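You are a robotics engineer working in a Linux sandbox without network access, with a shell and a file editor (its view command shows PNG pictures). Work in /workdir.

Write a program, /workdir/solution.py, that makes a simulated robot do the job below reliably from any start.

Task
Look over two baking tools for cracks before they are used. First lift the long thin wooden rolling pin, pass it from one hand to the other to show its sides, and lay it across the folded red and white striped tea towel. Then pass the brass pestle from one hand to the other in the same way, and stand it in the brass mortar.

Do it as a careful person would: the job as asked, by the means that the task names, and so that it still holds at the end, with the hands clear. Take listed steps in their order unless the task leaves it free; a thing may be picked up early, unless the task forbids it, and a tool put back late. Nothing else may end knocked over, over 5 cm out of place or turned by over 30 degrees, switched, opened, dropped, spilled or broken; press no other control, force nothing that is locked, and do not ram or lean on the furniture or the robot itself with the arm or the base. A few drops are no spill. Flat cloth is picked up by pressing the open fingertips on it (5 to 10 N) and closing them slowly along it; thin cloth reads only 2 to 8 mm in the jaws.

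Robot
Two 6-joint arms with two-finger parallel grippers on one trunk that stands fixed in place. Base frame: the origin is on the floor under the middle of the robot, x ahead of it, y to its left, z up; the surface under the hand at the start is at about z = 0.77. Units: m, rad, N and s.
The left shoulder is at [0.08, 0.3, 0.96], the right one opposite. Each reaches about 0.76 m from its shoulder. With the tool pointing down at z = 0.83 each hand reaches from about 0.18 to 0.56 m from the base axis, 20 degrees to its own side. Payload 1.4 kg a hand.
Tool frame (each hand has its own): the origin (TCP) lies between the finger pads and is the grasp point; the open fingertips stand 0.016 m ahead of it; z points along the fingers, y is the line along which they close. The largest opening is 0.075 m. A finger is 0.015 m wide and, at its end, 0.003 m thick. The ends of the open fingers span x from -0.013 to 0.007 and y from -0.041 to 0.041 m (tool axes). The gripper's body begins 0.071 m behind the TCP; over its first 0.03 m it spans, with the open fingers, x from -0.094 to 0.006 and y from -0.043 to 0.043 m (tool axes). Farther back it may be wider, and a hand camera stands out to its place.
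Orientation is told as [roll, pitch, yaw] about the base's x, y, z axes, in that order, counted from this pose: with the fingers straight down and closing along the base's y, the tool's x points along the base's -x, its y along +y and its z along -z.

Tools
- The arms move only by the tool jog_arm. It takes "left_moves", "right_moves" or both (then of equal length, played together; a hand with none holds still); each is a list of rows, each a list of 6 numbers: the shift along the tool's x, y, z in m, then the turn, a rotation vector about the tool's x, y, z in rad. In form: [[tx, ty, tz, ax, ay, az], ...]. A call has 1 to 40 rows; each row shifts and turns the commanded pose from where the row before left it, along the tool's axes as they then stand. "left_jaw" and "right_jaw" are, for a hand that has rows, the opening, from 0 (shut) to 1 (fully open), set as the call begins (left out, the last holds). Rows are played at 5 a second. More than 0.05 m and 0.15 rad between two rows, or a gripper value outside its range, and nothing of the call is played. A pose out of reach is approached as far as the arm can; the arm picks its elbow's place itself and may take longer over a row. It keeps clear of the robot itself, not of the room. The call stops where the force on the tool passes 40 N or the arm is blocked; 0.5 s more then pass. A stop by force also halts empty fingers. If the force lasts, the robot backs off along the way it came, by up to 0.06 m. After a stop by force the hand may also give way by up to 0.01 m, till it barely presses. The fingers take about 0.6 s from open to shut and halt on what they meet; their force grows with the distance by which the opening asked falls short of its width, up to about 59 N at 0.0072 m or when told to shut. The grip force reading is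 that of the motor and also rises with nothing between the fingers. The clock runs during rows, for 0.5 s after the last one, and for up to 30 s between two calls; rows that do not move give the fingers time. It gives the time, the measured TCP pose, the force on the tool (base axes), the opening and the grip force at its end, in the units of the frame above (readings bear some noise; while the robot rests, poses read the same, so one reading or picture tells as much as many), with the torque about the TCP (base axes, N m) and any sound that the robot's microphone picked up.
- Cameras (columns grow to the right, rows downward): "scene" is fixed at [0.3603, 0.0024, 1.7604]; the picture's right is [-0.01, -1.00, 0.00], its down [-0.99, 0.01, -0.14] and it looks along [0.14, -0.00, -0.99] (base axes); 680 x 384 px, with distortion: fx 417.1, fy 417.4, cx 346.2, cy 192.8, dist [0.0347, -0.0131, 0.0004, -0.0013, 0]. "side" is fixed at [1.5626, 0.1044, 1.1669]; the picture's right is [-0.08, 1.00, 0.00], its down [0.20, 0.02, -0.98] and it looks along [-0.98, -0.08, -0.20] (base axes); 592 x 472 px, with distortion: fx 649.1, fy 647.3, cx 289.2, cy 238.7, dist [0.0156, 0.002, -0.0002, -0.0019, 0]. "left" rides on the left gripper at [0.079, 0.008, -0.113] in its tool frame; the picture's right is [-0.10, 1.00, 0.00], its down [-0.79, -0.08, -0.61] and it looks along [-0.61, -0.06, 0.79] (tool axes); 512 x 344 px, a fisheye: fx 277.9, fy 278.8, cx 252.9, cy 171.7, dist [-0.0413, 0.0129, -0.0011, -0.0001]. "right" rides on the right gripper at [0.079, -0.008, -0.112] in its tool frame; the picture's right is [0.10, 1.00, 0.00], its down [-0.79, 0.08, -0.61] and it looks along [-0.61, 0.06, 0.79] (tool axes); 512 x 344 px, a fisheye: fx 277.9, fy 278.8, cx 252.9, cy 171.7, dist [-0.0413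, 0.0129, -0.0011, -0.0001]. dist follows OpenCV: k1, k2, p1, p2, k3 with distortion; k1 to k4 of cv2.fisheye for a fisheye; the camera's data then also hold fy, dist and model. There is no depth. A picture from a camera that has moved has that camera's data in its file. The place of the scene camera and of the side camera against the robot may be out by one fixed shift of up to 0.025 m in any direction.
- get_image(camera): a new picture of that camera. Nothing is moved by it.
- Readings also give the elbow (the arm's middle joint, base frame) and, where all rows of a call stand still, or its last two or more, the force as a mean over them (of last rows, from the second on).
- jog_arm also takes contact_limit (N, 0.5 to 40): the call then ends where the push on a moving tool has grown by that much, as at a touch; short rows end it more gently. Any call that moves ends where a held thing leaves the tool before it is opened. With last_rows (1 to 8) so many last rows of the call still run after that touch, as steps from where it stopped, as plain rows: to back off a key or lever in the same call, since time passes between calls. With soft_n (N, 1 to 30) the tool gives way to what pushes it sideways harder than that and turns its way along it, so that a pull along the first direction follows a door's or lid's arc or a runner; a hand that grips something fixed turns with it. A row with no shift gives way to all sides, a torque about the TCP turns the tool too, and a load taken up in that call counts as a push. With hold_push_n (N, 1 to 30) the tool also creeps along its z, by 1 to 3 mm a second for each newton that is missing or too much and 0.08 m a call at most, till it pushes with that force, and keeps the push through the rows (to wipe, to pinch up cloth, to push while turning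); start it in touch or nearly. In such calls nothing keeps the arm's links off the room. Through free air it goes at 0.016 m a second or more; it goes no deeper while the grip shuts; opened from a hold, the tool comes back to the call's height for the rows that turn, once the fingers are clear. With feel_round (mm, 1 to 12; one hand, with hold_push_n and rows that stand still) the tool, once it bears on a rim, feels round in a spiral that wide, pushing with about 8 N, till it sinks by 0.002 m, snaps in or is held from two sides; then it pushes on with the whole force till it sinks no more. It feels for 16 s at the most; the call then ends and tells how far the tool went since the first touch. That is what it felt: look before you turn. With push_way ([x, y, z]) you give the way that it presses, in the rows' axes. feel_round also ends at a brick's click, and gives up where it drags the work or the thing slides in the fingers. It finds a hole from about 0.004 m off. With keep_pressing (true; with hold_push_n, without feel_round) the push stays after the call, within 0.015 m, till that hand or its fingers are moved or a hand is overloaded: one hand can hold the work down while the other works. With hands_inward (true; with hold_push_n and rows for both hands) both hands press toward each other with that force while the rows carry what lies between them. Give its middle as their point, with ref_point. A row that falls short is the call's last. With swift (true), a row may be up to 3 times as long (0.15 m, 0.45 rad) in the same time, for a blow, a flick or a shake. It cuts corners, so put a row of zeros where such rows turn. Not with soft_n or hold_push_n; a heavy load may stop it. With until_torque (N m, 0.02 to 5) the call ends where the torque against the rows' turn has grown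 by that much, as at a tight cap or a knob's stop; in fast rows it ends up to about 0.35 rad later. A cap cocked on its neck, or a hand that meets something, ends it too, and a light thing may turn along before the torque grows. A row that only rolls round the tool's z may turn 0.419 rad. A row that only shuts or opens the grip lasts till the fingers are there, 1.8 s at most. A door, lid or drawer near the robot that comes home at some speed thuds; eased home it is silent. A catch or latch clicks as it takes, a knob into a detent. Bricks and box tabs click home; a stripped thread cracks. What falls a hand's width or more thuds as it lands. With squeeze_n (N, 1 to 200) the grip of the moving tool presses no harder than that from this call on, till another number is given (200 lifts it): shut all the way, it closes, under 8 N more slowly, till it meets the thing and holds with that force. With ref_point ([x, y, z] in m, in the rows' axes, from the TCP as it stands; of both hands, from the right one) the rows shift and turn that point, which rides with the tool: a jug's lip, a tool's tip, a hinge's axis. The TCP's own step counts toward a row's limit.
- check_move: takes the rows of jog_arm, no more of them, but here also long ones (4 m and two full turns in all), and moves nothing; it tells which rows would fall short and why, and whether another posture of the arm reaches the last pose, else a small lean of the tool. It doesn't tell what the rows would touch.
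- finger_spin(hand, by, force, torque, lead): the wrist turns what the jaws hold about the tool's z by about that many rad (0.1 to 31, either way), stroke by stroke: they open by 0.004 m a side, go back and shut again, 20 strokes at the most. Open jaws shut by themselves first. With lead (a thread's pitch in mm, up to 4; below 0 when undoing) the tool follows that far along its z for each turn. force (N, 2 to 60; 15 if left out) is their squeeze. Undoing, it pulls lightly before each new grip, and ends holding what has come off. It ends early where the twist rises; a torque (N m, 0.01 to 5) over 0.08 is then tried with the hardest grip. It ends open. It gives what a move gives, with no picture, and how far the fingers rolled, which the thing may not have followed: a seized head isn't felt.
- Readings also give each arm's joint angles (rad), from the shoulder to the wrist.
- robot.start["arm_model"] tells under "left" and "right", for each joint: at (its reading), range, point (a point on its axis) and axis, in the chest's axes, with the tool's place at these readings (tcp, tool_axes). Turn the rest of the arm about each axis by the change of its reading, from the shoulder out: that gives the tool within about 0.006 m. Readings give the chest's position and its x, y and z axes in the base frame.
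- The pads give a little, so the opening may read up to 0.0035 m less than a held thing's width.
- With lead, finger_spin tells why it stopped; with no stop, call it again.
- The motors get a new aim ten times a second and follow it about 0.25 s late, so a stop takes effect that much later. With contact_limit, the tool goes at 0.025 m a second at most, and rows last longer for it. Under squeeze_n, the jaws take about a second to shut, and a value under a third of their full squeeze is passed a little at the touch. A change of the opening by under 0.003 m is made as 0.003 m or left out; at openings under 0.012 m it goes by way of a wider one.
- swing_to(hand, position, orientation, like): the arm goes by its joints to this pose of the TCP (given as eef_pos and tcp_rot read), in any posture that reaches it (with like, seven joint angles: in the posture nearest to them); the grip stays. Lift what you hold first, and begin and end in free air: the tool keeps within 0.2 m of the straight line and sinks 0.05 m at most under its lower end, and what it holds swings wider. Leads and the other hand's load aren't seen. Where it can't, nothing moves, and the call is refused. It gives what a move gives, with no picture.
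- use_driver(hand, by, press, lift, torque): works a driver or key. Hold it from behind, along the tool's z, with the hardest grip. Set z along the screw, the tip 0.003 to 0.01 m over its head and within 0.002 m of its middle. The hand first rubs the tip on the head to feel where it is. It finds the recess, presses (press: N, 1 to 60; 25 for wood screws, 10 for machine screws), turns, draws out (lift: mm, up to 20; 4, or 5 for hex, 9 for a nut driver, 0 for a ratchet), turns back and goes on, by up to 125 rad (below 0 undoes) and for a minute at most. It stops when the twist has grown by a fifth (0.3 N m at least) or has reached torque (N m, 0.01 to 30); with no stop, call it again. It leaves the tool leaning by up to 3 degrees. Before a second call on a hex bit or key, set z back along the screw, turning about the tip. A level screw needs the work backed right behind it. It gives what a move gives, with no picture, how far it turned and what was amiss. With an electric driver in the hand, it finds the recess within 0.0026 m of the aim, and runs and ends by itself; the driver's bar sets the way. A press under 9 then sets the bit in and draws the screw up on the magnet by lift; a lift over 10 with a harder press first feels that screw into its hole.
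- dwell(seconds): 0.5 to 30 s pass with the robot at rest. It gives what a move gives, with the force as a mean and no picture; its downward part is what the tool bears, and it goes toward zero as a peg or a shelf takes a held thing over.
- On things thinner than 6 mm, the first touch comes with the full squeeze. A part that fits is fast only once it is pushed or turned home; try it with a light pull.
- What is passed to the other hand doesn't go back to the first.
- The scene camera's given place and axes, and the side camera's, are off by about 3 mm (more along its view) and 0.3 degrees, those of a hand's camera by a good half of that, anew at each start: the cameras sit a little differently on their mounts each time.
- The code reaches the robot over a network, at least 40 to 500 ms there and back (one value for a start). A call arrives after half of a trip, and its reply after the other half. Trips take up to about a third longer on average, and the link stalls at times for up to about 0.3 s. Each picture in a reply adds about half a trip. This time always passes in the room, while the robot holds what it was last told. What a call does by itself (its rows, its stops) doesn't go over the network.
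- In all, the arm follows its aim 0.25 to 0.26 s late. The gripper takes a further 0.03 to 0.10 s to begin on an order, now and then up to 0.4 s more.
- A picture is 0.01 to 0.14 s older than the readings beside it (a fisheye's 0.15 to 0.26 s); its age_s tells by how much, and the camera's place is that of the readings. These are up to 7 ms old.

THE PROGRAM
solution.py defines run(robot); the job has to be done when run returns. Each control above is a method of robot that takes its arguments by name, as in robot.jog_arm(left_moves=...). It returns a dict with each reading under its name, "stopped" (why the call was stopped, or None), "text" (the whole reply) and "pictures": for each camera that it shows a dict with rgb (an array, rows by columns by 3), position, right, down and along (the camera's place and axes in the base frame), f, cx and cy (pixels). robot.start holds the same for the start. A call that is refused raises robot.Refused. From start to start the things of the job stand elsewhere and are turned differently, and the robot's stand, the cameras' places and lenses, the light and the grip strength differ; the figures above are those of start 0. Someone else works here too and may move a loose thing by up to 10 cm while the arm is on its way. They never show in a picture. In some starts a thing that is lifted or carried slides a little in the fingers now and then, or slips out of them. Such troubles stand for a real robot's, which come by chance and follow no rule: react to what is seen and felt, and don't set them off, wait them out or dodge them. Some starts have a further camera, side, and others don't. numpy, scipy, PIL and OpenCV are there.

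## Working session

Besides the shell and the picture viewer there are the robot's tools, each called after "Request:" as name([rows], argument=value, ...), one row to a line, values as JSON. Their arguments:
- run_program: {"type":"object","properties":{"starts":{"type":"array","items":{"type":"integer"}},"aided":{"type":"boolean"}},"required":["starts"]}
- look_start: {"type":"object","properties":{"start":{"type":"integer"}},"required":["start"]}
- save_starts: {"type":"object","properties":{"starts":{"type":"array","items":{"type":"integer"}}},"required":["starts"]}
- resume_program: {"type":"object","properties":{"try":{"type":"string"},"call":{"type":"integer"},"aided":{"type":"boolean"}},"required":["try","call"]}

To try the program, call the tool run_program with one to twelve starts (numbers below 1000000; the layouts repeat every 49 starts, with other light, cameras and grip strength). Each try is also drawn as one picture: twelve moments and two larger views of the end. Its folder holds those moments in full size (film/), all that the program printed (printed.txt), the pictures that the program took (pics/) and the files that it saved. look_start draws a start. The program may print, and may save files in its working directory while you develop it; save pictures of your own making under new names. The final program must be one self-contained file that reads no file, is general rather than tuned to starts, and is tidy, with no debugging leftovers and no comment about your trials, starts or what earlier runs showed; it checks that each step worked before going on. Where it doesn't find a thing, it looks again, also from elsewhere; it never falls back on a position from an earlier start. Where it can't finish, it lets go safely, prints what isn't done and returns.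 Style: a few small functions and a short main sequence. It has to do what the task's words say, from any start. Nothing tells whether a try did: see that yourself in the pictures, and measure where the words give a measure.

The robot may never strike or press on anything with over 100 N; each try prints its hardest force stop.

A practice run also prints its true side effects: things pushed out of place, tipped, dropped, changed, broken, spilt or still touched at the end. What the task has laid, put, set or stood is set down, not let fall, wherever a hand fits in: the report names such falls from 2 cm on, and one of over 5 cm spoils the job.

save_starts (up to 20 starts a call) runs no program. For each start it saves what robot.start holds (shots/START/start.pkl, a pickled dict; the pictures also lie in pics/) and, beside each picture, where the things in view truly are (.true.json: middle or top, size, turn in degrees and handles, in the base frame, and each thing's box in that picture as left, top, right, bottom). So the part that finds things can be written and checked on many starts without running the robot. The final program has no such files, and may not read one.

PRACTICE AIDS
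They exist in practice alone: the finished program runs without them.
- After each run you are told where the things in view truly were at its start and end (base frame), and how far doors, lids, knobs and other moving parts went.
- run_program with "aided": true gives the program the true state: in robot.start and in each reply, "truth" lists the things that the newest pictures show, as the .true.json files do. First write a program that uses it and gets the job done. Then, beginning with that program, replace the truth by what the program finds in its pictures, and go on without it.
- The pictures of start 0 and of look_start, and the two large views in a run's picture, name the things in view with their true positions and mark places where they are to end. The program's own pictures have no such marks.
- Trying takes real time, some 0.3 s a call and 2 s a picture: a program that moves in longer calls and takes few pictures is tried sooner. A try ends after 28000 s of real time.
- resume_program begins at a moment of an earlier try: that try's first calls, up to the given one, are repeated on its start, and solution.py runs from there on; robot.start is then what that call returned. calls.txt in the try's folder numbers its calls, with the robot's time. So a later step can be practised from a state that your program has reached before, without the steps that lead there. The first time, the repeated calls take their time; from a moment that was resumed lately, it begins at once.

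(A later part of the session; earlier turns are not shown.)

```bash
cd /workdir; ls; ls src tools runs; cat src/a_head.py; cat src/c_see.py
```

```text
pics
runs
shots
solution.py
src
start0
tools
view
runs:
004_start0
004_start17
005_start17
005_start35

src:
a_head.py
c_see.py

tools:
__pycache__
carve.py
crop.py
dev2.py
devlib.py
e1.py
err.py
err2.py
err3.py
kin.py
lib.py
mont.py
ortho.py
pm.py
summ.py
t_see.py
"""Look over a rolling pin and a pestle: pass each from hand to hand, then lay the pin
across the tea towel and stand the pestle in the mortar.

All places are reckoned in the frame of the overhead camera. The dots of the tablecloth tie
the hand cameras, and through them the arms, to that frame.
"""
from collections import namedtuple

import cv2
import numpy as np
from scipy.ndimage import distance_transform_edt, median as labelled_median
from scipy.optimize import least_squares
from scipy.spatial import cKDTree
from scipy.spatial.transform import Rotation

TABLE = 0.77
TOWEL_TOP, TOWEL_SIDE = TABLE + 0.017, 0.16
MORTAR_FLOOR, MORTAR_RIM = TABLE + 0.017, TABLE + 0.077
UP = np.array([0.0, 0.0, 1.0])
SIDE = {"left": 1, "right": -1}
OTHER = {"left": "right", "right": "left"}

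# A turned thing: its radii r at the stations s along its axis (from its middle), the height
# of its middle when it rests on the table, and the station of its centre of mass.
Shape = namedtuple("Shape", "name colour s r height balance")
PIN = Shape("rolling pin", "wood", np.array([-0.21, 0.21]), np.array([0.011, 0.011]), 0.011, 0.0)
PESTLE = Shape("pestle", "brass", np.array([-0.081, -0.075, -0.059, -0.033, 0.057, 0.074, 0.081]),
               np.array([0.008, 0.016, 0.0145, 0.0085, 0.01, 0.012, 0.005]), 0.014, -0.013)
MORTAR = Shape("mortar", "brass", np.array([-0.0385, -0.022, 0.015, 0.0385]),
               np.array([0.042, 0.036, 0.04, 0.049]), 0.0385, 0.0)


class Trouble(Exception):
    """A step did not work out."""


def unit(v):
    return v / (np.linalg.norm(v, axis=-1, keepdims=True) + 1e-12)


def spin(vector):
    return Rotation.from_rotvec(vector).as_matrix()


def apply(R, v):
    return np.einsum("...ij,...j->...i", R, v)


def about(axis, angle):
    """Rotation matrices about a coordinate axis."""
    angle = np.asarray(angle, float)
    R, i, j = np.zeros(angle.shape + (3, 3)), (axis + 1) % 3, (axis + 2) % 3
    R[..., axis, axis] = 1
    R[..., i, i] = R[..., j, j] = np.cos(angle)
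    R[..., j, i], R[..., i, j] = np.sin(angle), -np.sin(angle)
    return R


def level(angle):
    """Level unit vectors with the given headings."""
    return about(2, angle)[..., 0]


# ---------------------------------------------------------------- pictures

CELL = 0.0025
GRID = np.stack(np.meshgrid(np.arange(0.05, 1.1, CELL), np.arange(-0.7, 0.7, CELL), indexing="ij"), -1)


def ramp(value, low, high):
    return np.clip((value - low) / (high - low), 0, 1)


def disc(size):
    return cv2.getStructuringElement(cv2.MORPH_ELLIPSE, (int(size) | 1, int(size) | 1))


def blur(image, sigma):
    return cv2.GaussianBlur(image.astype(np.float32), (0, 0), sigma)


class View:
    """A picture with its camera, and its colours as log ratios to the cloth's white."""

    def __init__(self, picture):
        self.place = np.array(picture["position"], float)
        self.axes = np.array([picture["right"], picture["down"], picture["along"]], float).T
        self.focal = np.array([picture["f"], picture.get("fy", picture["f"])])
        self.centre = np.array([picture["cx"], picture["cy"]])
        self.lens = np.r_[picture.get("dist", []), np.zeros(5)][:5]
        self.fisheye = picture.get("model") == "fisheye"
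        rgb = blur(picture["rgb"], 0.6) + 6
        pale = (rgb.min(2) > 0.72 * rgb.max(2)) & (rgb.min(2) > 0.5 * np.percentile(rgb, 90))
        tone = np.log(rgb / np.median(rgb[pale] if pale.any() else rgb.reshape(-1, 3), 0))
        self.red, self.yellow, self.light = tone[..., 0] - tone[..., 1], tone[..., 1] - tone[..., 2], tone[..., 1]
        self.hidden = np.zeros(rgb.shape[:2], np.uint8)

    def bend(self, angle):
        k = self.lens
        return 1 + k[0] * angle ** 2 + k[1] * angle ** 4 + k[2] * angle ** 6 + k[3] * angle ** 8

    def project(self, points):
        x, y, z = np.moveaxis((points - self.place) @ self.axes, -1, 0)
        if self.fisheye:
            radius = np.hypot(x, y) + 1e-12
            angle = np.minimum(np.arctan2(radius, z), 1.5)
            flat = np.stack([x, y], -1) * (angle * self.bend(angle) / radius)[..., None]
        else:
            k1, k2, p1, p2, k3 = self.lens
            x, y = np.clip([x / np.maximum(z, 1e-3), y / np.maximum(z, 1e-3)], -1.3, 1.3)
            q = x * x + y * y
            gain = 1 + q * (k1 + q * (k2 + q * k3)) + 2 * (p1 * y + p2 * x)
            flat = np.stack([x * gain + p2 * q, y * gain + p1 * q], -1)
        return flat * self.focal + self.centre

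    def rays(self, pixels):
        flat = (pixels - self.centre) / self.focal
        if self.fisheye:
            angle = radius = np.linalg.norm(flat, axis=1) + 1e-12
            for _ in range(6):
                angle = radius / self.bend(angle)
            return np.c_[flat * (np.sin(angle) / radius)[:, None], np.cos(angle)] @ self.axes.T
        flat = cv2.undistortPoints(flat[:, None], np.eye(3), self.lens)[:, 0]
        return unit(np.c_[flat, np.ones(len(flat))]) @ self.axes.T

    def from_above(self, image, z):
        """The image laid onto GRID at height z; zero where the camera does not see."""
        uv = self.project(np.dstack([GRID, np.full(GRID.shape[:2], z)])).astype(np.float32)
        return cv2.remap(image.astype(np.float32), uv[..., 0], uv[..., 1], cv2.INTER_LINEAR)

    def evidence(self, colour, bulk=None):
        """+1 where the colour shows, -1 where it does not, 0 where the view is blocked.
        Patches of the colour that are wider than `bulk` pixels tell nothing either."""
        wood = ramp(self.yellow, 0.08, 0.24) * ramp(self.red, 0.03, 0.16) * ramp(self.red, 0.8, 0.6)
        brass = ramp(self.yellow - np.maximum(self.red, 0), 0.08, 0.3)
        red = ramp(self.red - np.maximum(self.yellow, 0), 0.35, 0.7)
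        match = {"wood": wood * (1 - brass), "brass": brass, "red": red}[colour]
        if colour == "brass":
            match = cv2.morphologyEx(match, cv2.MORPH_CLOSE, disc(7 if self.fisheye else 5))
        dark = (self.light < -0.7) & (abs(self.red) < 0.2) & (self.yellow < 0.15)
        blocked = dark | (self.hidden > 0)
        if colour == "red":
            blocked |= np.maximum(wood, brass) > 0.5
        if bulk:
            blocked |= cv2.morphologyEx((match > 0.5).astype(np.uint8), cv2.MORPH_OPEN, disc(bulk)) > 0
        return (2 * match - 1) * ~blocked


def on_table(place, rays):
    return place + rays * ((TABLE - place[..., 2:]) / np.minimum(rays[..., 2:], -0.02))


def flat(points):
    return points[..., 0] + 1j * points[..., 1]


# ---------------------------------------------------------------- the cloth's dots

def dot_rays(view):
    """Rays to the red dots of the tablecloth."""
    red = blur(view.red - 0.6 * np.maximum(view.yellow, 0), 0.5)
    bump = cv2.morphologyEx(red, cv2.MORPH_TOPHAT, disc(41 if view.fisheye else 13))
    count, labels, boxes, _ = cv2.connectedComponentsWithStats((bump > 0.25).astype(np.uint8))
    dots = []
    for label in range(1, count):
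        x, y, w, h, area = boxes[label]
        if not 6 <= area <= 1500 or min(x, y, red.shape[1] - x - w, red.shape[0] - y - h) == 0:
            continue
        pixels = np.argwhere(labels[y:y + h, x:x + w] == label)[:, ::-1] + [x, y]
        rays = view.rays(pixels)
        points = on_table(view.place, rays)
        narrow, wide = 4 * np.sqrt(np.abs(np.linalg.eigvalsh(np.cov(points[:, :2].T))))
        if rays[:, 2].max() < -0.12 and 0.007 < narrow and wide < min(0.026, 2.2 * narrow):
            dots.append(unit((bump[pixels[:, 1], pixels[:, 0]] - 0.2) @ rays))
    return np.reshape(dots, (-1, 3))


def find_lattice(view):
    """Step and origin (complex numbers) of the square lattice of dots, or None."""
    points = on_table(view.place, dot_rays(view))
    if len(points) < 20:
        return None
    dots = flat(points)
    gaps, nearest = cKDTree(points).query(points, 5)
    steps, pitch = (dots[nearest[:, 1:]] - dots[:, None]).ravel(), np.median(gaps[:, 1:3])
    step = pitch * np.exp(0.25j * np.angle(np.sum(steps[abs(abs(steps) / pitch - 1) < 0.1] ** 4)))
    cells = (dots - 0.55) / step
    near = np.argsort(abs(cells))[:25]
    phase = [np.angle(np.exp(2j * np.pi * part[near]).sum()) / (2 * np.pi) for part in (cells.real, cells.imag)]
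    origin = 0.55 + step * complex(*phase)
    for reach in (0.25, 0.4, 0.8):
        cells = (dots - origin) / step
        good = (abs(cells - np.round(cells)) < 0.1) & (abs(dots - origin) < reach)
        if good.sum() < 6:
            return None
        step, origin = np.polyfit(np.round(cells[good]), dots[good], 1)
    return step, origin


def register(view, lattice, pivot, drift, spread):
    """The shift and the turn about `pivot` that put the view's dots on the lattice, or None.
    `drift` is the shift to expect and `spread` the likely size of the turn."""
    step, origin = lattice
    rays = dot_rays(view)
    rays = rays[np.linalg.norm(on_table(view.place, rays) - view.place, axis=1) < 0.65]
    if len(rays) < 8:
        return None

    def cast(x):
        R = spin(x[..., 3:])
        place = (pivot + x[..., :3] + apply(R, view.place - pivot))[..., None, :]
        turned = rays @ np.swapaxes(R, -1, -2)
        return place, turned, (flat(on_table(place, turned)) - origin) / step

    def misses(x, cells):
        place, turned, _ = cast(x)
        nodes = np.round(cells) * step + origin
        return (unit(np.c_[nodes.real, nodes.imag, np.full(len(rays), TABLE)] - place) - turned) * view.focal[0]

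    prior = np.r_[drift, 0, 0, 0]
    tries = prior + np.random.default_rng(0).normal(size=(8000, 6)) * [0, 0, 0.004, spread, spread, 1.4 * spread]
    cells, steep = cast(tries)[2], -rays[:, 2]
    waves = np.exp(2j * np.pi * np.stack([cells.real, cells.imag])) @ steep
    best = np.argmax(abs(waves).sum(0))
    slip = complex(*np.angle(waves[:, best])) / (2 * np.pi) * step
    x = tries[best] - [slip.real, slip.imag, 0, 0, 0, 0]
    for _ in range(3):
        cells = cast(x)[2]
        x = least_squares(lambda y: np.r_[misses(y, cells).ravel(), (y - prior) / np.repeat([0.03, 3 * spread], 3)],
                          x, loss="cauchy", f_scale=1.5, x_scale=0.01).x
    good = np.linalg.norm(misses(x, cast(x)[2]), axis=1) < 1.5
    return (x[:3], spin(x[3:])) if good.sum() >= max(8, 0.6 * len(rays)) else None


# ---------------------------------------------------------------- finding things

def depth_inside(shape, middle, axis, place, rays):
    """How far (m) each ray passes inside the outline of a turned thing."""
    offset, cos = middle - place, rays @ axis
    sin = np.sqrt(np.maximum(1 - cos ** 2, 1e-6))
    aside = abs(np.cross(rays, axis) @ offset) / sin
    along = (cos * (rays @ offset) - axis @ offset) / sin
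    body = np.minimum(np.interp(along / sin, shape.s, shape.r) - aside, shape.s[-1] * sin - abs(along))
    squash = shape.r[:, None] * np.maximum(abs(cos), 0.02)
    x, y = aside / shape.r[:, None], (along - shape.s[:, None] * sin) / squash
    size = np.hypot(x, y)
    rings = (1 - size) * size / (np.hypot(x / shape.r[:, None], y / squash) + 1e-9)
    return np.maximum(body, rings.max(0))


def outline(view, shape, pose, stride=1):
    """The view's pixels, their rays, and how deep each lies in the thing's outline."""
    pixels = np.mgrid[:view.red.shape[1]:stride, :view.red.shape[0]:stride].reshape(2, -1).T
    rays = view.rays(pixels)
    depth = depth_inside(shape, *pose, view.place, rays)
    nearest = pose[0] + np.clip((view.place - pose[0]) @ pose[1], *shape.s[[0, -1]]) * pose[1]
    return pixels, rays, np.where(rays @ unit(nearest - view.place) > 0, depth, -1)


def sighting(view, shape, pose, mortar):
    """Rays near the thing's expected outline, and whether each shows the thing's colour."""
    distance = max(np.linalg.norm(pose[0] - view.place), 0.1)
    width = 2 * shape.r.max() * view.focal[0] / (min(distance, 0.2) if view.fisheye else distance)
    evidence = view.evidence(shape.colour, 2.2 * width if shape is PIN else None)
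    pixels, rays, depth = outline(view, shape, pose, 2 if view.fisheye else 1)
    evidence = evidence[pixels[:, 1], pixels[:, 0]]
    keep = (depth > -0.025) & (evidence != 0)
    if shape is PESTLE and mortar is not None:
        keep[keep] = depth_inside(MORTAR, mortar, UP, view.place, rays[keep]) < -0.003
    return view.place, rays[keep], (evidence[keep] + 1) / 2, distance / view.focal[0], (depth > 0).sum()


def fit(shape, pose_of, spread, views, mortar=None):
    """Fit the outline to the views. pose_of(x) gives (middle, axis); x is expected within `spread` of 0.
    Returns the pose, the share of its visible outline that matches, and the share that is visible."""
    x, spread = np.zeros(len(spread)), np.array(spread)
    for soft in (0.004, 0.0):
        seen = [sighting(view, shape, pose_of(x), mortar) for view in views]

        def misfit(y):
            pose = pose_of(y * spread)
            return np.concatenate([0.5 + 0.5 * np.tanh(depth_inside(shape, *pose, place, rays) / max(soft, pixel))
                                   - shows for place, rays, shows, pixel, _ in seen] + [y])

        x = least_squares(misfit, x / spread, max_nfev=15, ftol=1e-4, xtol=1e-3).x * spread
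    shown = np.concatenate([shows[depth_inside(shape, *pose_of(x), place, rays) > 0] for place, rays, shows, *_ in seen])
    return pose_of(x), shown.sum() / max(len(shown), 1), len(shown) / max(sum(s[4] for s in seen), 1)


def fit_lying(shape, pose, views, mortar=None):
    heading = np.arctan2(pose[1][1], pose[1][0])
    return fit(shape, lambda x: (pose[0] + [x[0], x[1], 0], level(heading + x[2])), [0.02, 0.02, 0.2], views, mortar)


def fit_mortar(middle, views):
    return fit(MORTAR, lambda x: (middle + [x[0], x[1], 0], UP), [0.02, 0.02], views)


def search(evidence, inside, size, headings):
    """Best (score, place, heading) for a footprint inside(along, across) in a map over GRID."""
    offsets = np.arange(-int(size / CELL), int(size / CELL) + 1) * CELL
    cells = offsets[:, None] + 1j * offsets
    best = (-np.inf,)
    for heading in headings:
        turned = cells * np.exp(-1j * heading)
        stencil = inside(turned.real, turned.imag).astype(np.float32)
        score = cv2.filter2D(evidence, -1, stencil / stencil.clip(0).sum(), borderType=cv2.BORDER_CONSTANT)
        if score.max() > best[0]:
            best = score.max(), GRID[np.unravel_index(score.argmax(), score.shape)], heading
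    return best


def find_mortar(view):
    evidence = view.from_above(view.evidence("brass"), MORTAR_RIM - 0.02)
    score, place, _ = search(evidence, lambda a, b: np.hypot(a, b) < 0.045, 0.05, [0])
    (middle, _), match, visible = fit_mortar(np.r_[place, TABLE + MORTAR.height], [view])
    return middle if score > 0.4 and match > 0.75 and visible > 0.5 else None


def find_rod(view, shape, mortar):
    """Middle and axis of the pin or the pestle where it lies, or None."""
    z = TABLE + shape.height
    evidence = view.evidence(shape.colour, 0.045 * view.focal[0] / (view.place[2] - z))
    score, place, heading = search(
        view.from_above(evidence, z), lambda a, b: abs(b) < np.interp(a, shape.s, shape.r, 0, 0),
        shape.s[-1] + 0.01, np.radians(np.arange(0, 180, 2 if shape is PIN else 5)))
    fits = [fit_lying(shape, (np.r_[place, z], level(heading + turn)), [view], mortar)
            for turn in ([0] if shape is PIN else [0, np.pi])]
    pose, match, visible = max(fits, key=lambda result: result[1])
    return pose if score > 0.25 and match > 0.7 and visible > 0.5 else None


def find_towel(views):
    """Middle and heading of the towel, or None."""
    total = np.zeros(GRID.shape[:2], np.float32)
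    for view in views:
        evidence = view.from_above(view.evidence("red"), TOWEL_TOP)
        evidence[np.linalg.norm(GRID - view.place[:2], axis=-1) > 3 * (view.place[2] - TABLE)] = 0
        stripes = cv2.morphologyEx(evidence, cv2.MORPH_CLOSE, disc(0.022 / CELL))
        white = cv2.morphologyEx((stripes > 0.5) * (evidence < 0) * np.float32(1), cv2.MORPH_DILATE, disc(0.05 / CELL))
        total += np.where(stripes > 0, stripes * white, stripes)
    score, place, heading = search(total.clip(-1, 1), lambda a, b: np.maximum(abs(a), abs(b)) < TOWEL_SIDE / 2,
                                   0.12, np.radians(np.arange(0, 90, 5)))
    return (np.r_[place, TOWEL_TOP], heading) if score > 0.4 else None
```

```bash
cd /workdir; cat tools/kin.py; cat tools/dev2.py; cat tools/lib.py; cat tools/t_see.py; cat solution.py
```

```text
import numpy as np
from scipy.spatial.transform import Rotation as Rot
SIDE={'left':1,'right':-1}
LIM=np.array([[-2.5,-1.535,0.035,-1.535,-1.535,-2.059],[2.5,2.059,3.054,1.535,1.535,2.059]])
def turn(axis,a):
    a=np.asarray(a,float); c,s=np.cos(a),np.sin(a); R=np.zeros(a.shape+(3,3)); i,j=(axis+1)%3,(axis+2)%3
    R[...,axis,axis]=1; R[...,i,i]=c; R[...,j,j]=c; R[...,j,i]=s; R[...,i,j]=-s; return R
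def joints(r,h):
    q=np.array(r[h+'_joint angles']); s=-SIDE[h]
    return np.array([s*q[0],q[1],q[3],q[4],s*(q[5]-np.pi/2),s*q[6]])
def fk(h,u,all=False):
    u=np.asarray(u,float); R=turn(2,u[...,0]); p=np.array([0.06,0.3*SIDE[h],0.96])+R@[0.02,0,0]; P=[p]; Rs=[]
    for k,l in ((1,[0,0,0.264]),(2,[-0.06,0,0.245]),(3,[0,0,0.074])):
        R=R@turn(1,u[...,k]); p=p+R@l; P.append(p); Rs.append(R)
    R=R@turn(0,u[...,4]); Rs.append(R); R=R@turn(2,u[...,5]); p=p+R@[0.044,0,0.1664]
    return (p,R,P,Rs) if all else (p,R)
def ik(h,p,R):
    w=p-R@[0.044,0,0.1664]-[0.06,0.3*SIDE[h],0.96]; yaw=np.arctan2(w[...,1],w[...,0]); L=turn(2,-yaw)@R
    b=np.arctan2(L[...,0,2],L[...,2,2])%(2*np.pi); u4=-np.arcsin(np.clip(L[...,1,2],-1,1)); u5=np.arctan2(L[...,1,0],L[...,1,1])
    x=np.hypot(w[...,0],w[...,1])-0.02-0.074*np.sin(b); z=w[...,2]-0.074*np.cos(b)
    a,f,bend=0.264,np.hypot(0.06,0.245),np.arctan2(0.06,0.245)
    with np.errstate(invalid='ignore'): e=np.arccos((x*x+z*z-a*a-f*f)/(2*a*f))
    u1=np.arctan2(x,z)-np.arctan2(f*np.sin(e),a+f*np.cos(e)); u2=e+bend
    return np.stack([yaw,u1,u2,b-u1-u2,u4,u5],-1)
def ok(u,m=0.05): return ((u>LIM[0]+m)&(u<LIM[1]-m)).all(-1)
import sys; sys.path.insert(0,'/workdir/tools')
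from lib import *
from kin import *
np.set_printoptions(precision=4,suppress=True,linewidth=200)
def ori(yaw,pitch,roll=0,side=0):
    return Rot.from_euler('ZYX',[yaw,-pitch,side],degrees=True).as_matrix()@DOWN@Rot.from_euler('z',roll,degrees=True).as_matrix()
class Dev:
    def __init__(s,robot):
        s.r=robot; s.last=robot.start; s.log=[('start',robot.start,None)]; s.verbose=True
    def play(s,paths,tag='',still=0,**kw):
        for h,path in paths.items():
            p0,R0=tool(s.last,h); rows=[]
            for p,R in path:
                rows.append([*map(float,R0.T@(p-p0)),*map(float,Rot.from_matrix(R0.T@R).as_rotvec())]); p0,R0=p,R
            kw[h+'_moves']=rows+[[0.]*6]*still
        r=s.r.jog_arm(**kw); s.last=r
        for h,path in paths.items():
            p,R=tool(r,h)
            if s.verbose: print(f"{tag} t={r['time']:.1f} {h[0]} p={p} e={((p-path[-1][0])*1000).round(1)} er={np.degrees(Rot.from_matrix(R@path[-1][1].T).as_rotvec()).round(1)} F={r[h+'_force']} T={r[h+'_ft_torque']} gap={r[h+'_finger_gap']} g={r[h+'_gripper_force']} stop={r['stopped']}",[l for l in r['text'].split('\n') if not l.startswith(('time','left_','right_','chest')) and 'joints allow' not in l])
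        s.log.append((tag,r,None)); return r
    def swing(s,h,p,R,tag='',**kw):
        u0=ik(h,*tool(s.last,h)); u1=ik(h,np.array(p),R)
        if not ok(u1): print('unreachable',tag,u1); return None
        for n in range(1,39):
            P,Rs=fk(h,u0+(u1-u0)*np.linspace(0,1,n+1)[:,None])
            if np.linalg.norm(np.diff(P,axis=0),axis=1).max()<0.035 and Rot.from_matrix(np.swapaxes(Rs[:-1],1,2)@Rs[1:]).magnitude().max()<0.13: break
        return s.play({h:list(zip(P[1:],Rs[1:]))},tag,**kw)
    def line(s,h,p,R=None,tag='',step=0.02,**kw):
        p0,R0=tool(s.last,h); R=R0 if R is None else R; rv=Rot.from_matrix(R0.T@R).as_rotvec(); p=np.array(p)
        n=int(max(1,np.ceil(np.linalg.norm(p-p0)/step),np.ceil(np.linalg.norm(rv)/0.1)))
        return s.play({h:[(p0+(p-p0)*t,R0@Rot.from_rotvec(rv*t).as_matrix()) for t in np.arange(1,n+1)/n]},tag,**kw)
    def jaw(s,h,v,tag='jaw',**kw): return s.play({h:[tool(s.last,h)]},tag,**{h+'_jaw':v},**kw)
    def pic(s,c,tag=''):
        r=s.r.get_image(camera=c); s.log.append(('pic '+tag,r,dict(s.last))); return r['pictures'][c]
    def save(s): pickle.dump(s.log,open('log.pkl','wb'))
import numpy as np, cv2, pickle, json
from scipy.spatial.transform import Rotation as Rot
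DOWN=np.diag([-1.,1,-1])
def load(s): return pickle.load(open(f'/workdir/shots/{s}/start.pkl','rb'))
def truth(s,cams=('side','left','right','scene')):
    d={}
    for c in cams:
        for x in json.load(open(f'/workdir/shots/{s}/pics/000_{c}.true.json'))['things']: d[x['name']]=x
    return d
def tool(r,h):
    return np.array(r[h+'_eef_pos']), Rot.from_euler('xyz',r[h+'_tcp_rot']).as_matrix()@DOWN
def camR(p): return np.array([p['right'],p['down'],p['along']]).T
def project(p,P):
    c=(np.asarray(P)-p['position'])@camR(p)
    x,y,z=c[...,0],c[...,1],c[...,2]; d=p['dist']
    if p['model']=='fisheye':
        r=np.hypot(x,y)+1e-12; t=np.arctan2(r,z); t2=t*t
        s=t*(1+t2*(d[0]+t2*(d[1]+t2*(d[2]+t2*d[3]))))/r
        u,v=x*s,y*s
    else:
        x,y=x/z,y/z; r2=x*x+y*y; k=1+r2*(d[0]+r2*(d[1]+r2*d[4]))
        u=x*k+2*d[2]*x*y+d[3]*(r2+2*x*x); v=y*k+d[2]*(r2+2*y*y)+2*d[3]*x*y
    return np.stack([u*p['f']+p['cx'],v*p['fy']+p['cy']],-1)
class Arm:
    def __init__(s,start,h):
        m=start['arm_model'][h]; k=[0,1,3,4,5,6]
        s.at=np.array(m['at'])[k]; s.lo,s.hi=np.array(m['range'])[k].T
        s.pt=np.array(m['point'])[k]+start['chest position']; s.ax=np.array(m['axis'])[k]; s.ax/=np.linalg.norm(s.ax,axis=1)[:,None]
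        s.tcp=np.array(m['tcp'])+start['chest position']; s.R0=Rot.from_matrix(np.array(m['tool_axes']).T).as_matrix()
    def fk(s,q):
        R=np.eye(3); t=np.zeros(3); pts=[];axs=[]
        for i in range(6):
            pts.append(R@s.pt[i]+t); axs.append(R@s.ax[i])
            Ri=cv2.Rodrigues(s.ax[i]*(q[i]-s.at[i]))[0]
            t=t+R@(s.pt[i]-Ri@s.pt[i]); R=R@Ri
        return R@s.tcp+t,R@s.R0,np.array(pts),np.array(axs)
def rays(p,uv):
    uv=np.asarray(uv,float).reshape(-1,1,2); K=np.array([[p['f'],0,p['cx']],[0,p['fy'],p['cy']],[0,0,1]])
    if p['model']=='fisheye':
        x=(uv[:,0]-[p['cx'],p['cy']])/[p['f'],p['fy']]; td=np.linalg.norm(x,axis=1)+1e-12; t=td.copy(); d=p['dist']
        for _ in range(8):
            t2=t*t; t=td/(1+t2*(d[0]+t2*(d[1]+t2*(d[2]+t2*d[3]))))
        c=np.c_[x*(np.sin(t)/td)[:,None],np.cos(t)]
    else:
        x=cv2.undistortPoints(uv,K,np.array(p['dist']))[:,0]; c=np.c_[x,np.ones(len(x))]; c/=np.linalg.norm(c,axis=1)[:,None]
    return c@camR(p).T
def onplane(p,uv,z=0.77):
    r=rays(p,uv); return p['position']+r*((z-p['position'][2])/r[:,2])[:,None]
def dots(p,z=0.77):
    im=cv2.GaussianBlur(p['rgb'].astype(np.float32),(0,0),0.7)+8
    red=np.log(im[...,0]/im[...,1])-0.6*np.maximum(np.log(im[...,1]/im[...,2]),0)
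    k=cv2.getStructuringElement(cv2.MORPH_ELLIPSE,(31,31) if p['model']=='fisheye' else (13,13))
    top=cv2.morphologyEx(red,cv2.MORPH_TOPHAT,k)
    n,lab,st,cen=cv2.connectedComponentsWithStats((top>0.25).astype(np.uint8))
    out=[]
    for i in range(1,n):
        x,y,w,h,a=st[i]
        if a<6 or a>900 or x==0 or y==0 or x+w==im.shape[1] or y+h==im.shape[0]: continue
        yy,xx=np.nonzero(lab[y:y+h,x:x+w]==i); uv=np.c_[xx+x,yy+y]
        r=rays(p,uv)
        if r[:,2].max()>-0.12: continue
        P=onplane(p,uv,z)[:,:2]; ev=np.sqrt(np.maximum(np.linalg.eigvalsh(np.cov(P.T)),0))*4
        if ev[0]<0.007 or ev[1]>0.026 or ev[1]>2.2*ev[0]: continue
        wt=top[uv[:,1],uv[:,0]]-0.2
        out.append((uv*wt[:,None]).sum(0)/wt.sum())
    return np.array(out).reshape(-1,2)
def lattice(P):
    from scipy.spatial import cKDTree
    d,i=cKDTree(P).query(P,5); v=(P[i[:,1:]]-P[:,None]).reshape(-1,2); L=np.linalg.norm(v,axis=1); a=np.median(d[:,1:3])
    v=v[abs(L-a)<0.1*a]; th=np.angle(np.exp(4j*np.arctan2(v[:,1],v[:,0])).mean())/4
    z=P[:,0]+1j*P[:,1]; w=a*np.exp(1j*th); c=np.median(P,0); best=None
    for o in z[np.argsort(abs(z-(c[0]+1j*c[1])))[:8]]:
        ww=w
        for rad in (0.2,0.35,0.6,2):
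            g=(z-o)/ww; k=np.round(g); m=(abs(g-k)<0.1)&(abs(z-o)<rad)
            if m.sum()<3: break
            ww,o=np.linalg.lstsq(np.c_[k[m],np.ones(m.sum())],z[m],rcond=None)[0]
        if best is None or m.sum()>best[0]: best=(m.sum(),ww,o,abs(z[m]-(k[m]*ww+o)).std(),m)
    return best
from scipy.optimize import least_squares
def moved(p,x,c):
    "camera turned by x[3:] about c and shifted by x[:3]"
    R=Rot.from_rotvec(x[3:6]).as_matrix(); q=dict(p)
    q['position']=c+R@(p['position']-c)+x[:3]
    for k in('right','down','along'): q[k]=R@p[k]
    return q
def fit_hand(p,tcp,w,o,z=0.77,shift=(0,0),verbose=False):
    uv=dots(p,z); P=onplane(p,uv,z); near=np.linalg.norm(P-p['position'],axis=1)<0.6; uv=uv[near]
    if len(uv)<6: return None
    r0=rays(p,uv); best=[]
    def hit(x):
        R=Rot.from_rotvec(x[3:6]).as_matrix(); c=tcp+R@(p['position']-tcp)+x[:3]; r=r0@R.T
        P=c+r*((z-c[2])/np.minimum(r[:,2],-0.02))[:,None]; return c,r,P
    def nodes(P):
        k=np.round((P[:,0]+1j*P[:,1]-o)/w)*w+o; return np.c_[k.real,k.imag,np.full(len(k),z)]
    rng=np.random.default_rng(0)
    for t in range(40):
        x=np.r_[shift,0,0,0,0]+rng.normal(size=6)*[.008,.008,.005,.04,.04,.04]*(t>0)
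        for rad in (0.25,0.3,0.4,0.6,0.6):
            c,r,P=hit(x); N=nodes(P); d=np.linalg.norm(N-c,axis=1); m=d<max(rad,np.sort(d)[4]+1e-6)
            def res(x):
                c,r,_=hit(x); e=N[m]-c; e/=np.linalg.norm(e,axis=1)[:,None]
                return np.r_[((e-r[m])*280).ravel(),(x[:3]-np.r_[shift,0])/0.02,x[3:]/0.1]
            x=least_squares(res,x,loss='soft_l1',f_scale=1.5,max_nfev=8).x
        c,r,P=hit(x); e=nodes(P)-c; e/=np.linalg.norm(e,axis=1)[:,None]; e=np.linalg.norm(e-r,axis=1)*280
        best.append(((e<2).sum()-np.linalg.norm(x[:2]-shift)*20,x,np.median(e),len(uv)))
        if (e<2).mean()>0.75 and np.linalg.norm(x[:2]-shift)<0.035: break
    return max(best,key=lambda b:b[0])
import sys,time; sys.path.insert(0,'tools')
from lib import load,truth,tool
exec(open('src/a_head.py').read()+open('src/c_see.py').read())
np.set_printoptions(precision=1,suppress=True,linewidth=200)
for s in range(int(sys.argv[1]),int(sys.argv[2])):
    st=load(s); t=truth(s); t0=time.time(); v=View(st['pictures']['scene']); lat=find_lattice(v); o=f'{s:2d} {abs(lat[0])*1000:.1f} '
    m=find_mortar(v); ref=(m-t['brass mortar']['centre'])[:2]*1000 if m is not None else np.zeros(2); o+=f'M{ref if m is not None else None} '
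    for sh,n,off in((PIN,'thin rolling pin',0),(PESTLE,'brass pestle',-90)):
        p=find_rod(v,sh,m)
        if p is None: o+=' NONE'; continue
        e=np.degrees(np.arctan2(p[1][1],p[1][0]))-t[n]['yaw']-off; e=(e+90)%180-90 if sh is PIN else (e+180)%360-180
        o+=f" {sh.name[:3]}{(p[0]-t[n]['centre'])[:2]*1000-ref} {e:.1f}"
    w=find_towel([v]); o+=f" tow{(w[0]-t['folded tea towel']['centre'])[:2]*1000-ref}" if w else ' NOTOWEL'
    t1=time.time()
    for h in SIDE:
        r=register(View(st['pictures'][h]),lat,tool(st,h)[0],np.zeros(3),0.05)
        o+=f" {h[0]}{r[0]*1000-[*ref,0]}{np.degrees(Rotation.from_matrix(r[1]).as_rotvec())}" if r else ' -'
    print(o,f'{t1-t0:.1f}s {time.time()-t1:.1f}s')
import sys; sys.path.insert(0,'/workdir/tools')
from dev2 import *
def run(robot):
    d=Dev(robot); rng=np.random.default_rng(1)
    print(robot.check_move(right_moves=[[0,0,-0.05,0,0,0]]))
    for h in ('right','left'):
        k=0
        while k<16:
            p=np.array([rng.uniform(.33,.68),SIDE[h]*rng.uniform(-0.08,0.25),rng.uniform(.92,1.0)])
            az=np.degrees(np.arctan2(p[1]-0.3*SIDE[h],p[0]-.06))
            R=ori(az,rng.uniform(-10,50),rng.uniform(-100,100),rng.uniform(-30,30))
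            u=ik(h,p,R)
            if not ok(u,0.15) or (R@[-.61,0,.79])[2]>-0.15 or (p+R@[.079,0,-.113])[2]<0.92: continue
            k+=1
            d.swing(h,p,R,str(k),still=3); d.pic(h); d.pic('scene'); d.pic('side')
        d.swing(h,[0.3,0.45*SIDE[h],0.98],ori(30*SIDE[h],10),'park')
    d.save()
```

```bash
cd /workdir; cat tools/pm.py; ls view | head -50; ls shots/0 shots/0/pics; cat shots/0/pics/000_scene.true.json | head -c 2500; python tools/pm.py view/m.png 2 1.3 start0/pics/000_scene.png start0/pics/000_side.png start0/pics/000_left.png start0/pics/000_right.png
```

```text
import sys,glob,cv2,numpy as np,os
# usage: pm.py out cols scale files...
out=sys.argv[1]; cols=int(sys.argv[2]); sc=float(sys.argv[3]); ims=[]
for f in sys.argv[4:]:
    im=cv2.imread(f); im=cv2.resize(im,None,fx=sc,fy=sc,interpolation=cv2.INTER_AREA if sc<1 else cv2.INTER_CUBIC); cv2.putText(im,os.path.basename(f)[:-4],(5,18),0,0.55,(0,255,0),2); ims.append(im)
H=max(i.shape[0] for i in ims);W=max(i.shape[1] for i in ims)
ims=[np.pad(i,((0,H-i.shape[0]),(0,W-i.shape[1]),(0,0))) for i in ims]
while len(ims)%cols: ims.append(ims[0]*0)
cv2.imwrite(out,np.vstack([np.hstack(ims[i:i+cols]) for i in range(0,len(ims),cols)]))
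a.png
b.png
c0.png
c1.png
m0.png
m1.png
o0.png
occ.npy
shots/0:
pics
start.pkl

shots/0/pics:
000_left.json
000_left.png
000_left.true.json
000_right.json
000_right.png
000_right.true.json
000_scene.json
000_scene.png
000_scene.true.json
000_side.json
000_side.png
000_side.true.json
{"time_s": 0.0, "things": [{"name": "thin rolling pin", "centre": [0.467, 0.111, 0.781], "size": [0.42, 0.022, 0.022], "yaw": 54.0, "tilt": 0, "foot_top_z": [0.77, 0.792], "box": [231, 161, 378, 271]}, {"name": "folded tea towel", "centre": [0.456, -0.158, 0.778], "size": [0.158, 0.164, 0.017], "yaw": -127.0, "tilt": 0, "foot_top_z": [0.77, 0.787], "box": [372, 173, 463, 265]}, {"name": "brass pestle", "centre": [0.7, 0.134, 0.784], "size": [0.032, 0.032, 0.162], "yaw": 45.0, "tilt": 91, "foot_top_z": [0.764, 0.804], "box": [266, 97, 322, 144]}, {"name": "brass mortar", "centre": [0.677, -0.008, 0.808], "size": [0.1, 0.095, 0.077], "yaw": -122.0, "tilt": 0, "foot_top_z": [0.77, 0.847], "box": [331, 99, 375, 146]}, {"name": "side stand", "centre": [4.015, 1.639, 0.36], "size": [0.5, 0.4, 0.72], "yaw": -45.0, "tilt": 0, "foot_top_z": [0.0, 0.72]}, {"name": "paste bowl", "centre": [0.566, -0.424, 0.795], "size": [0.124, 0.118, 0.051], "yaw": 45.0, "tilt": 0, "foot_top_z": [0.77, 0.821], "box": [510, 141, 562, 185]}, {"name": "sponge", "centre": [0.269, -0.481, 0.786], "corners": [[0.279, -0.428, 0.773], [0.216, -0.491, 0.773], [0.258, -0.534, 0.773], [0.322, -0.47, 0.799]], "top_z": 0.802, "box": [537, 278, 562, 318]}, {"name": "red pepper", "centre": [0.403, -0.536, 0.789], "size": [0.062, 0.034, 0.03], "yaw": 50.0, "tilt": 0, "foot_top_z": [0.774, 0.804], "box": [587, 233, 596, 249]}, {"name": "red pepper", "centre": [0.437, -0.57, 0.789], "size": [0.062, 0.034, 0.03], "yaw": 47.0, "tilt": 0,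 "foot_top_z": [0.774, 0.804], "box": [582, 212, 610, 235]}, {"name": "red pepper", "centre": [0.349, -0.59, 0.789], "size": [0.062, 0.034, 0.03], "yaw": 44.0, "tilt": 0, "foot_top_z": [0.774, 0.804], "box": [595, 249, 621, 274]}, {"name": "enamel tray", "centre": [0.41, -0.597, 0.78], "size": [0.2, 0.19, 0.02], "yaw": 45.0, "tilt": 0, "foot_top_z": [0.77, 0.79], "box": [578, 180, 667, 293]}, {"name": "red pepper", "centre": [0.47, -0.604, 0.789], "size": [0.062, 0.034, 0.03], "yaw": 47.0, "tilt": 0, "foot_top_z": [0.774, 0.804], "box": [596, 198, 623, 220]}, {"name": "bean pot", "centre": [0.721, -0.325, 0.8], "size": [0.06, 0.058, 0.06], "yaw": 45.0, "tilt": 0, "foot_top_z": [0.77, 0.83], "box": [469, 89, 502, 121]}, {"name": "red pepper", "centre": [0.385, -0.622, 0.789], "size": [0.062, 0.034, 0.03], "yaw": 44.0, "tilt": 0, "foot_top_z": [0.774, 0.804], "box": [608, 233, 634, 258]}, {"name": "red pepper", "centre": [0.419, -0.656, 0.789], "size": [0.062, 0.034, 0.03
```

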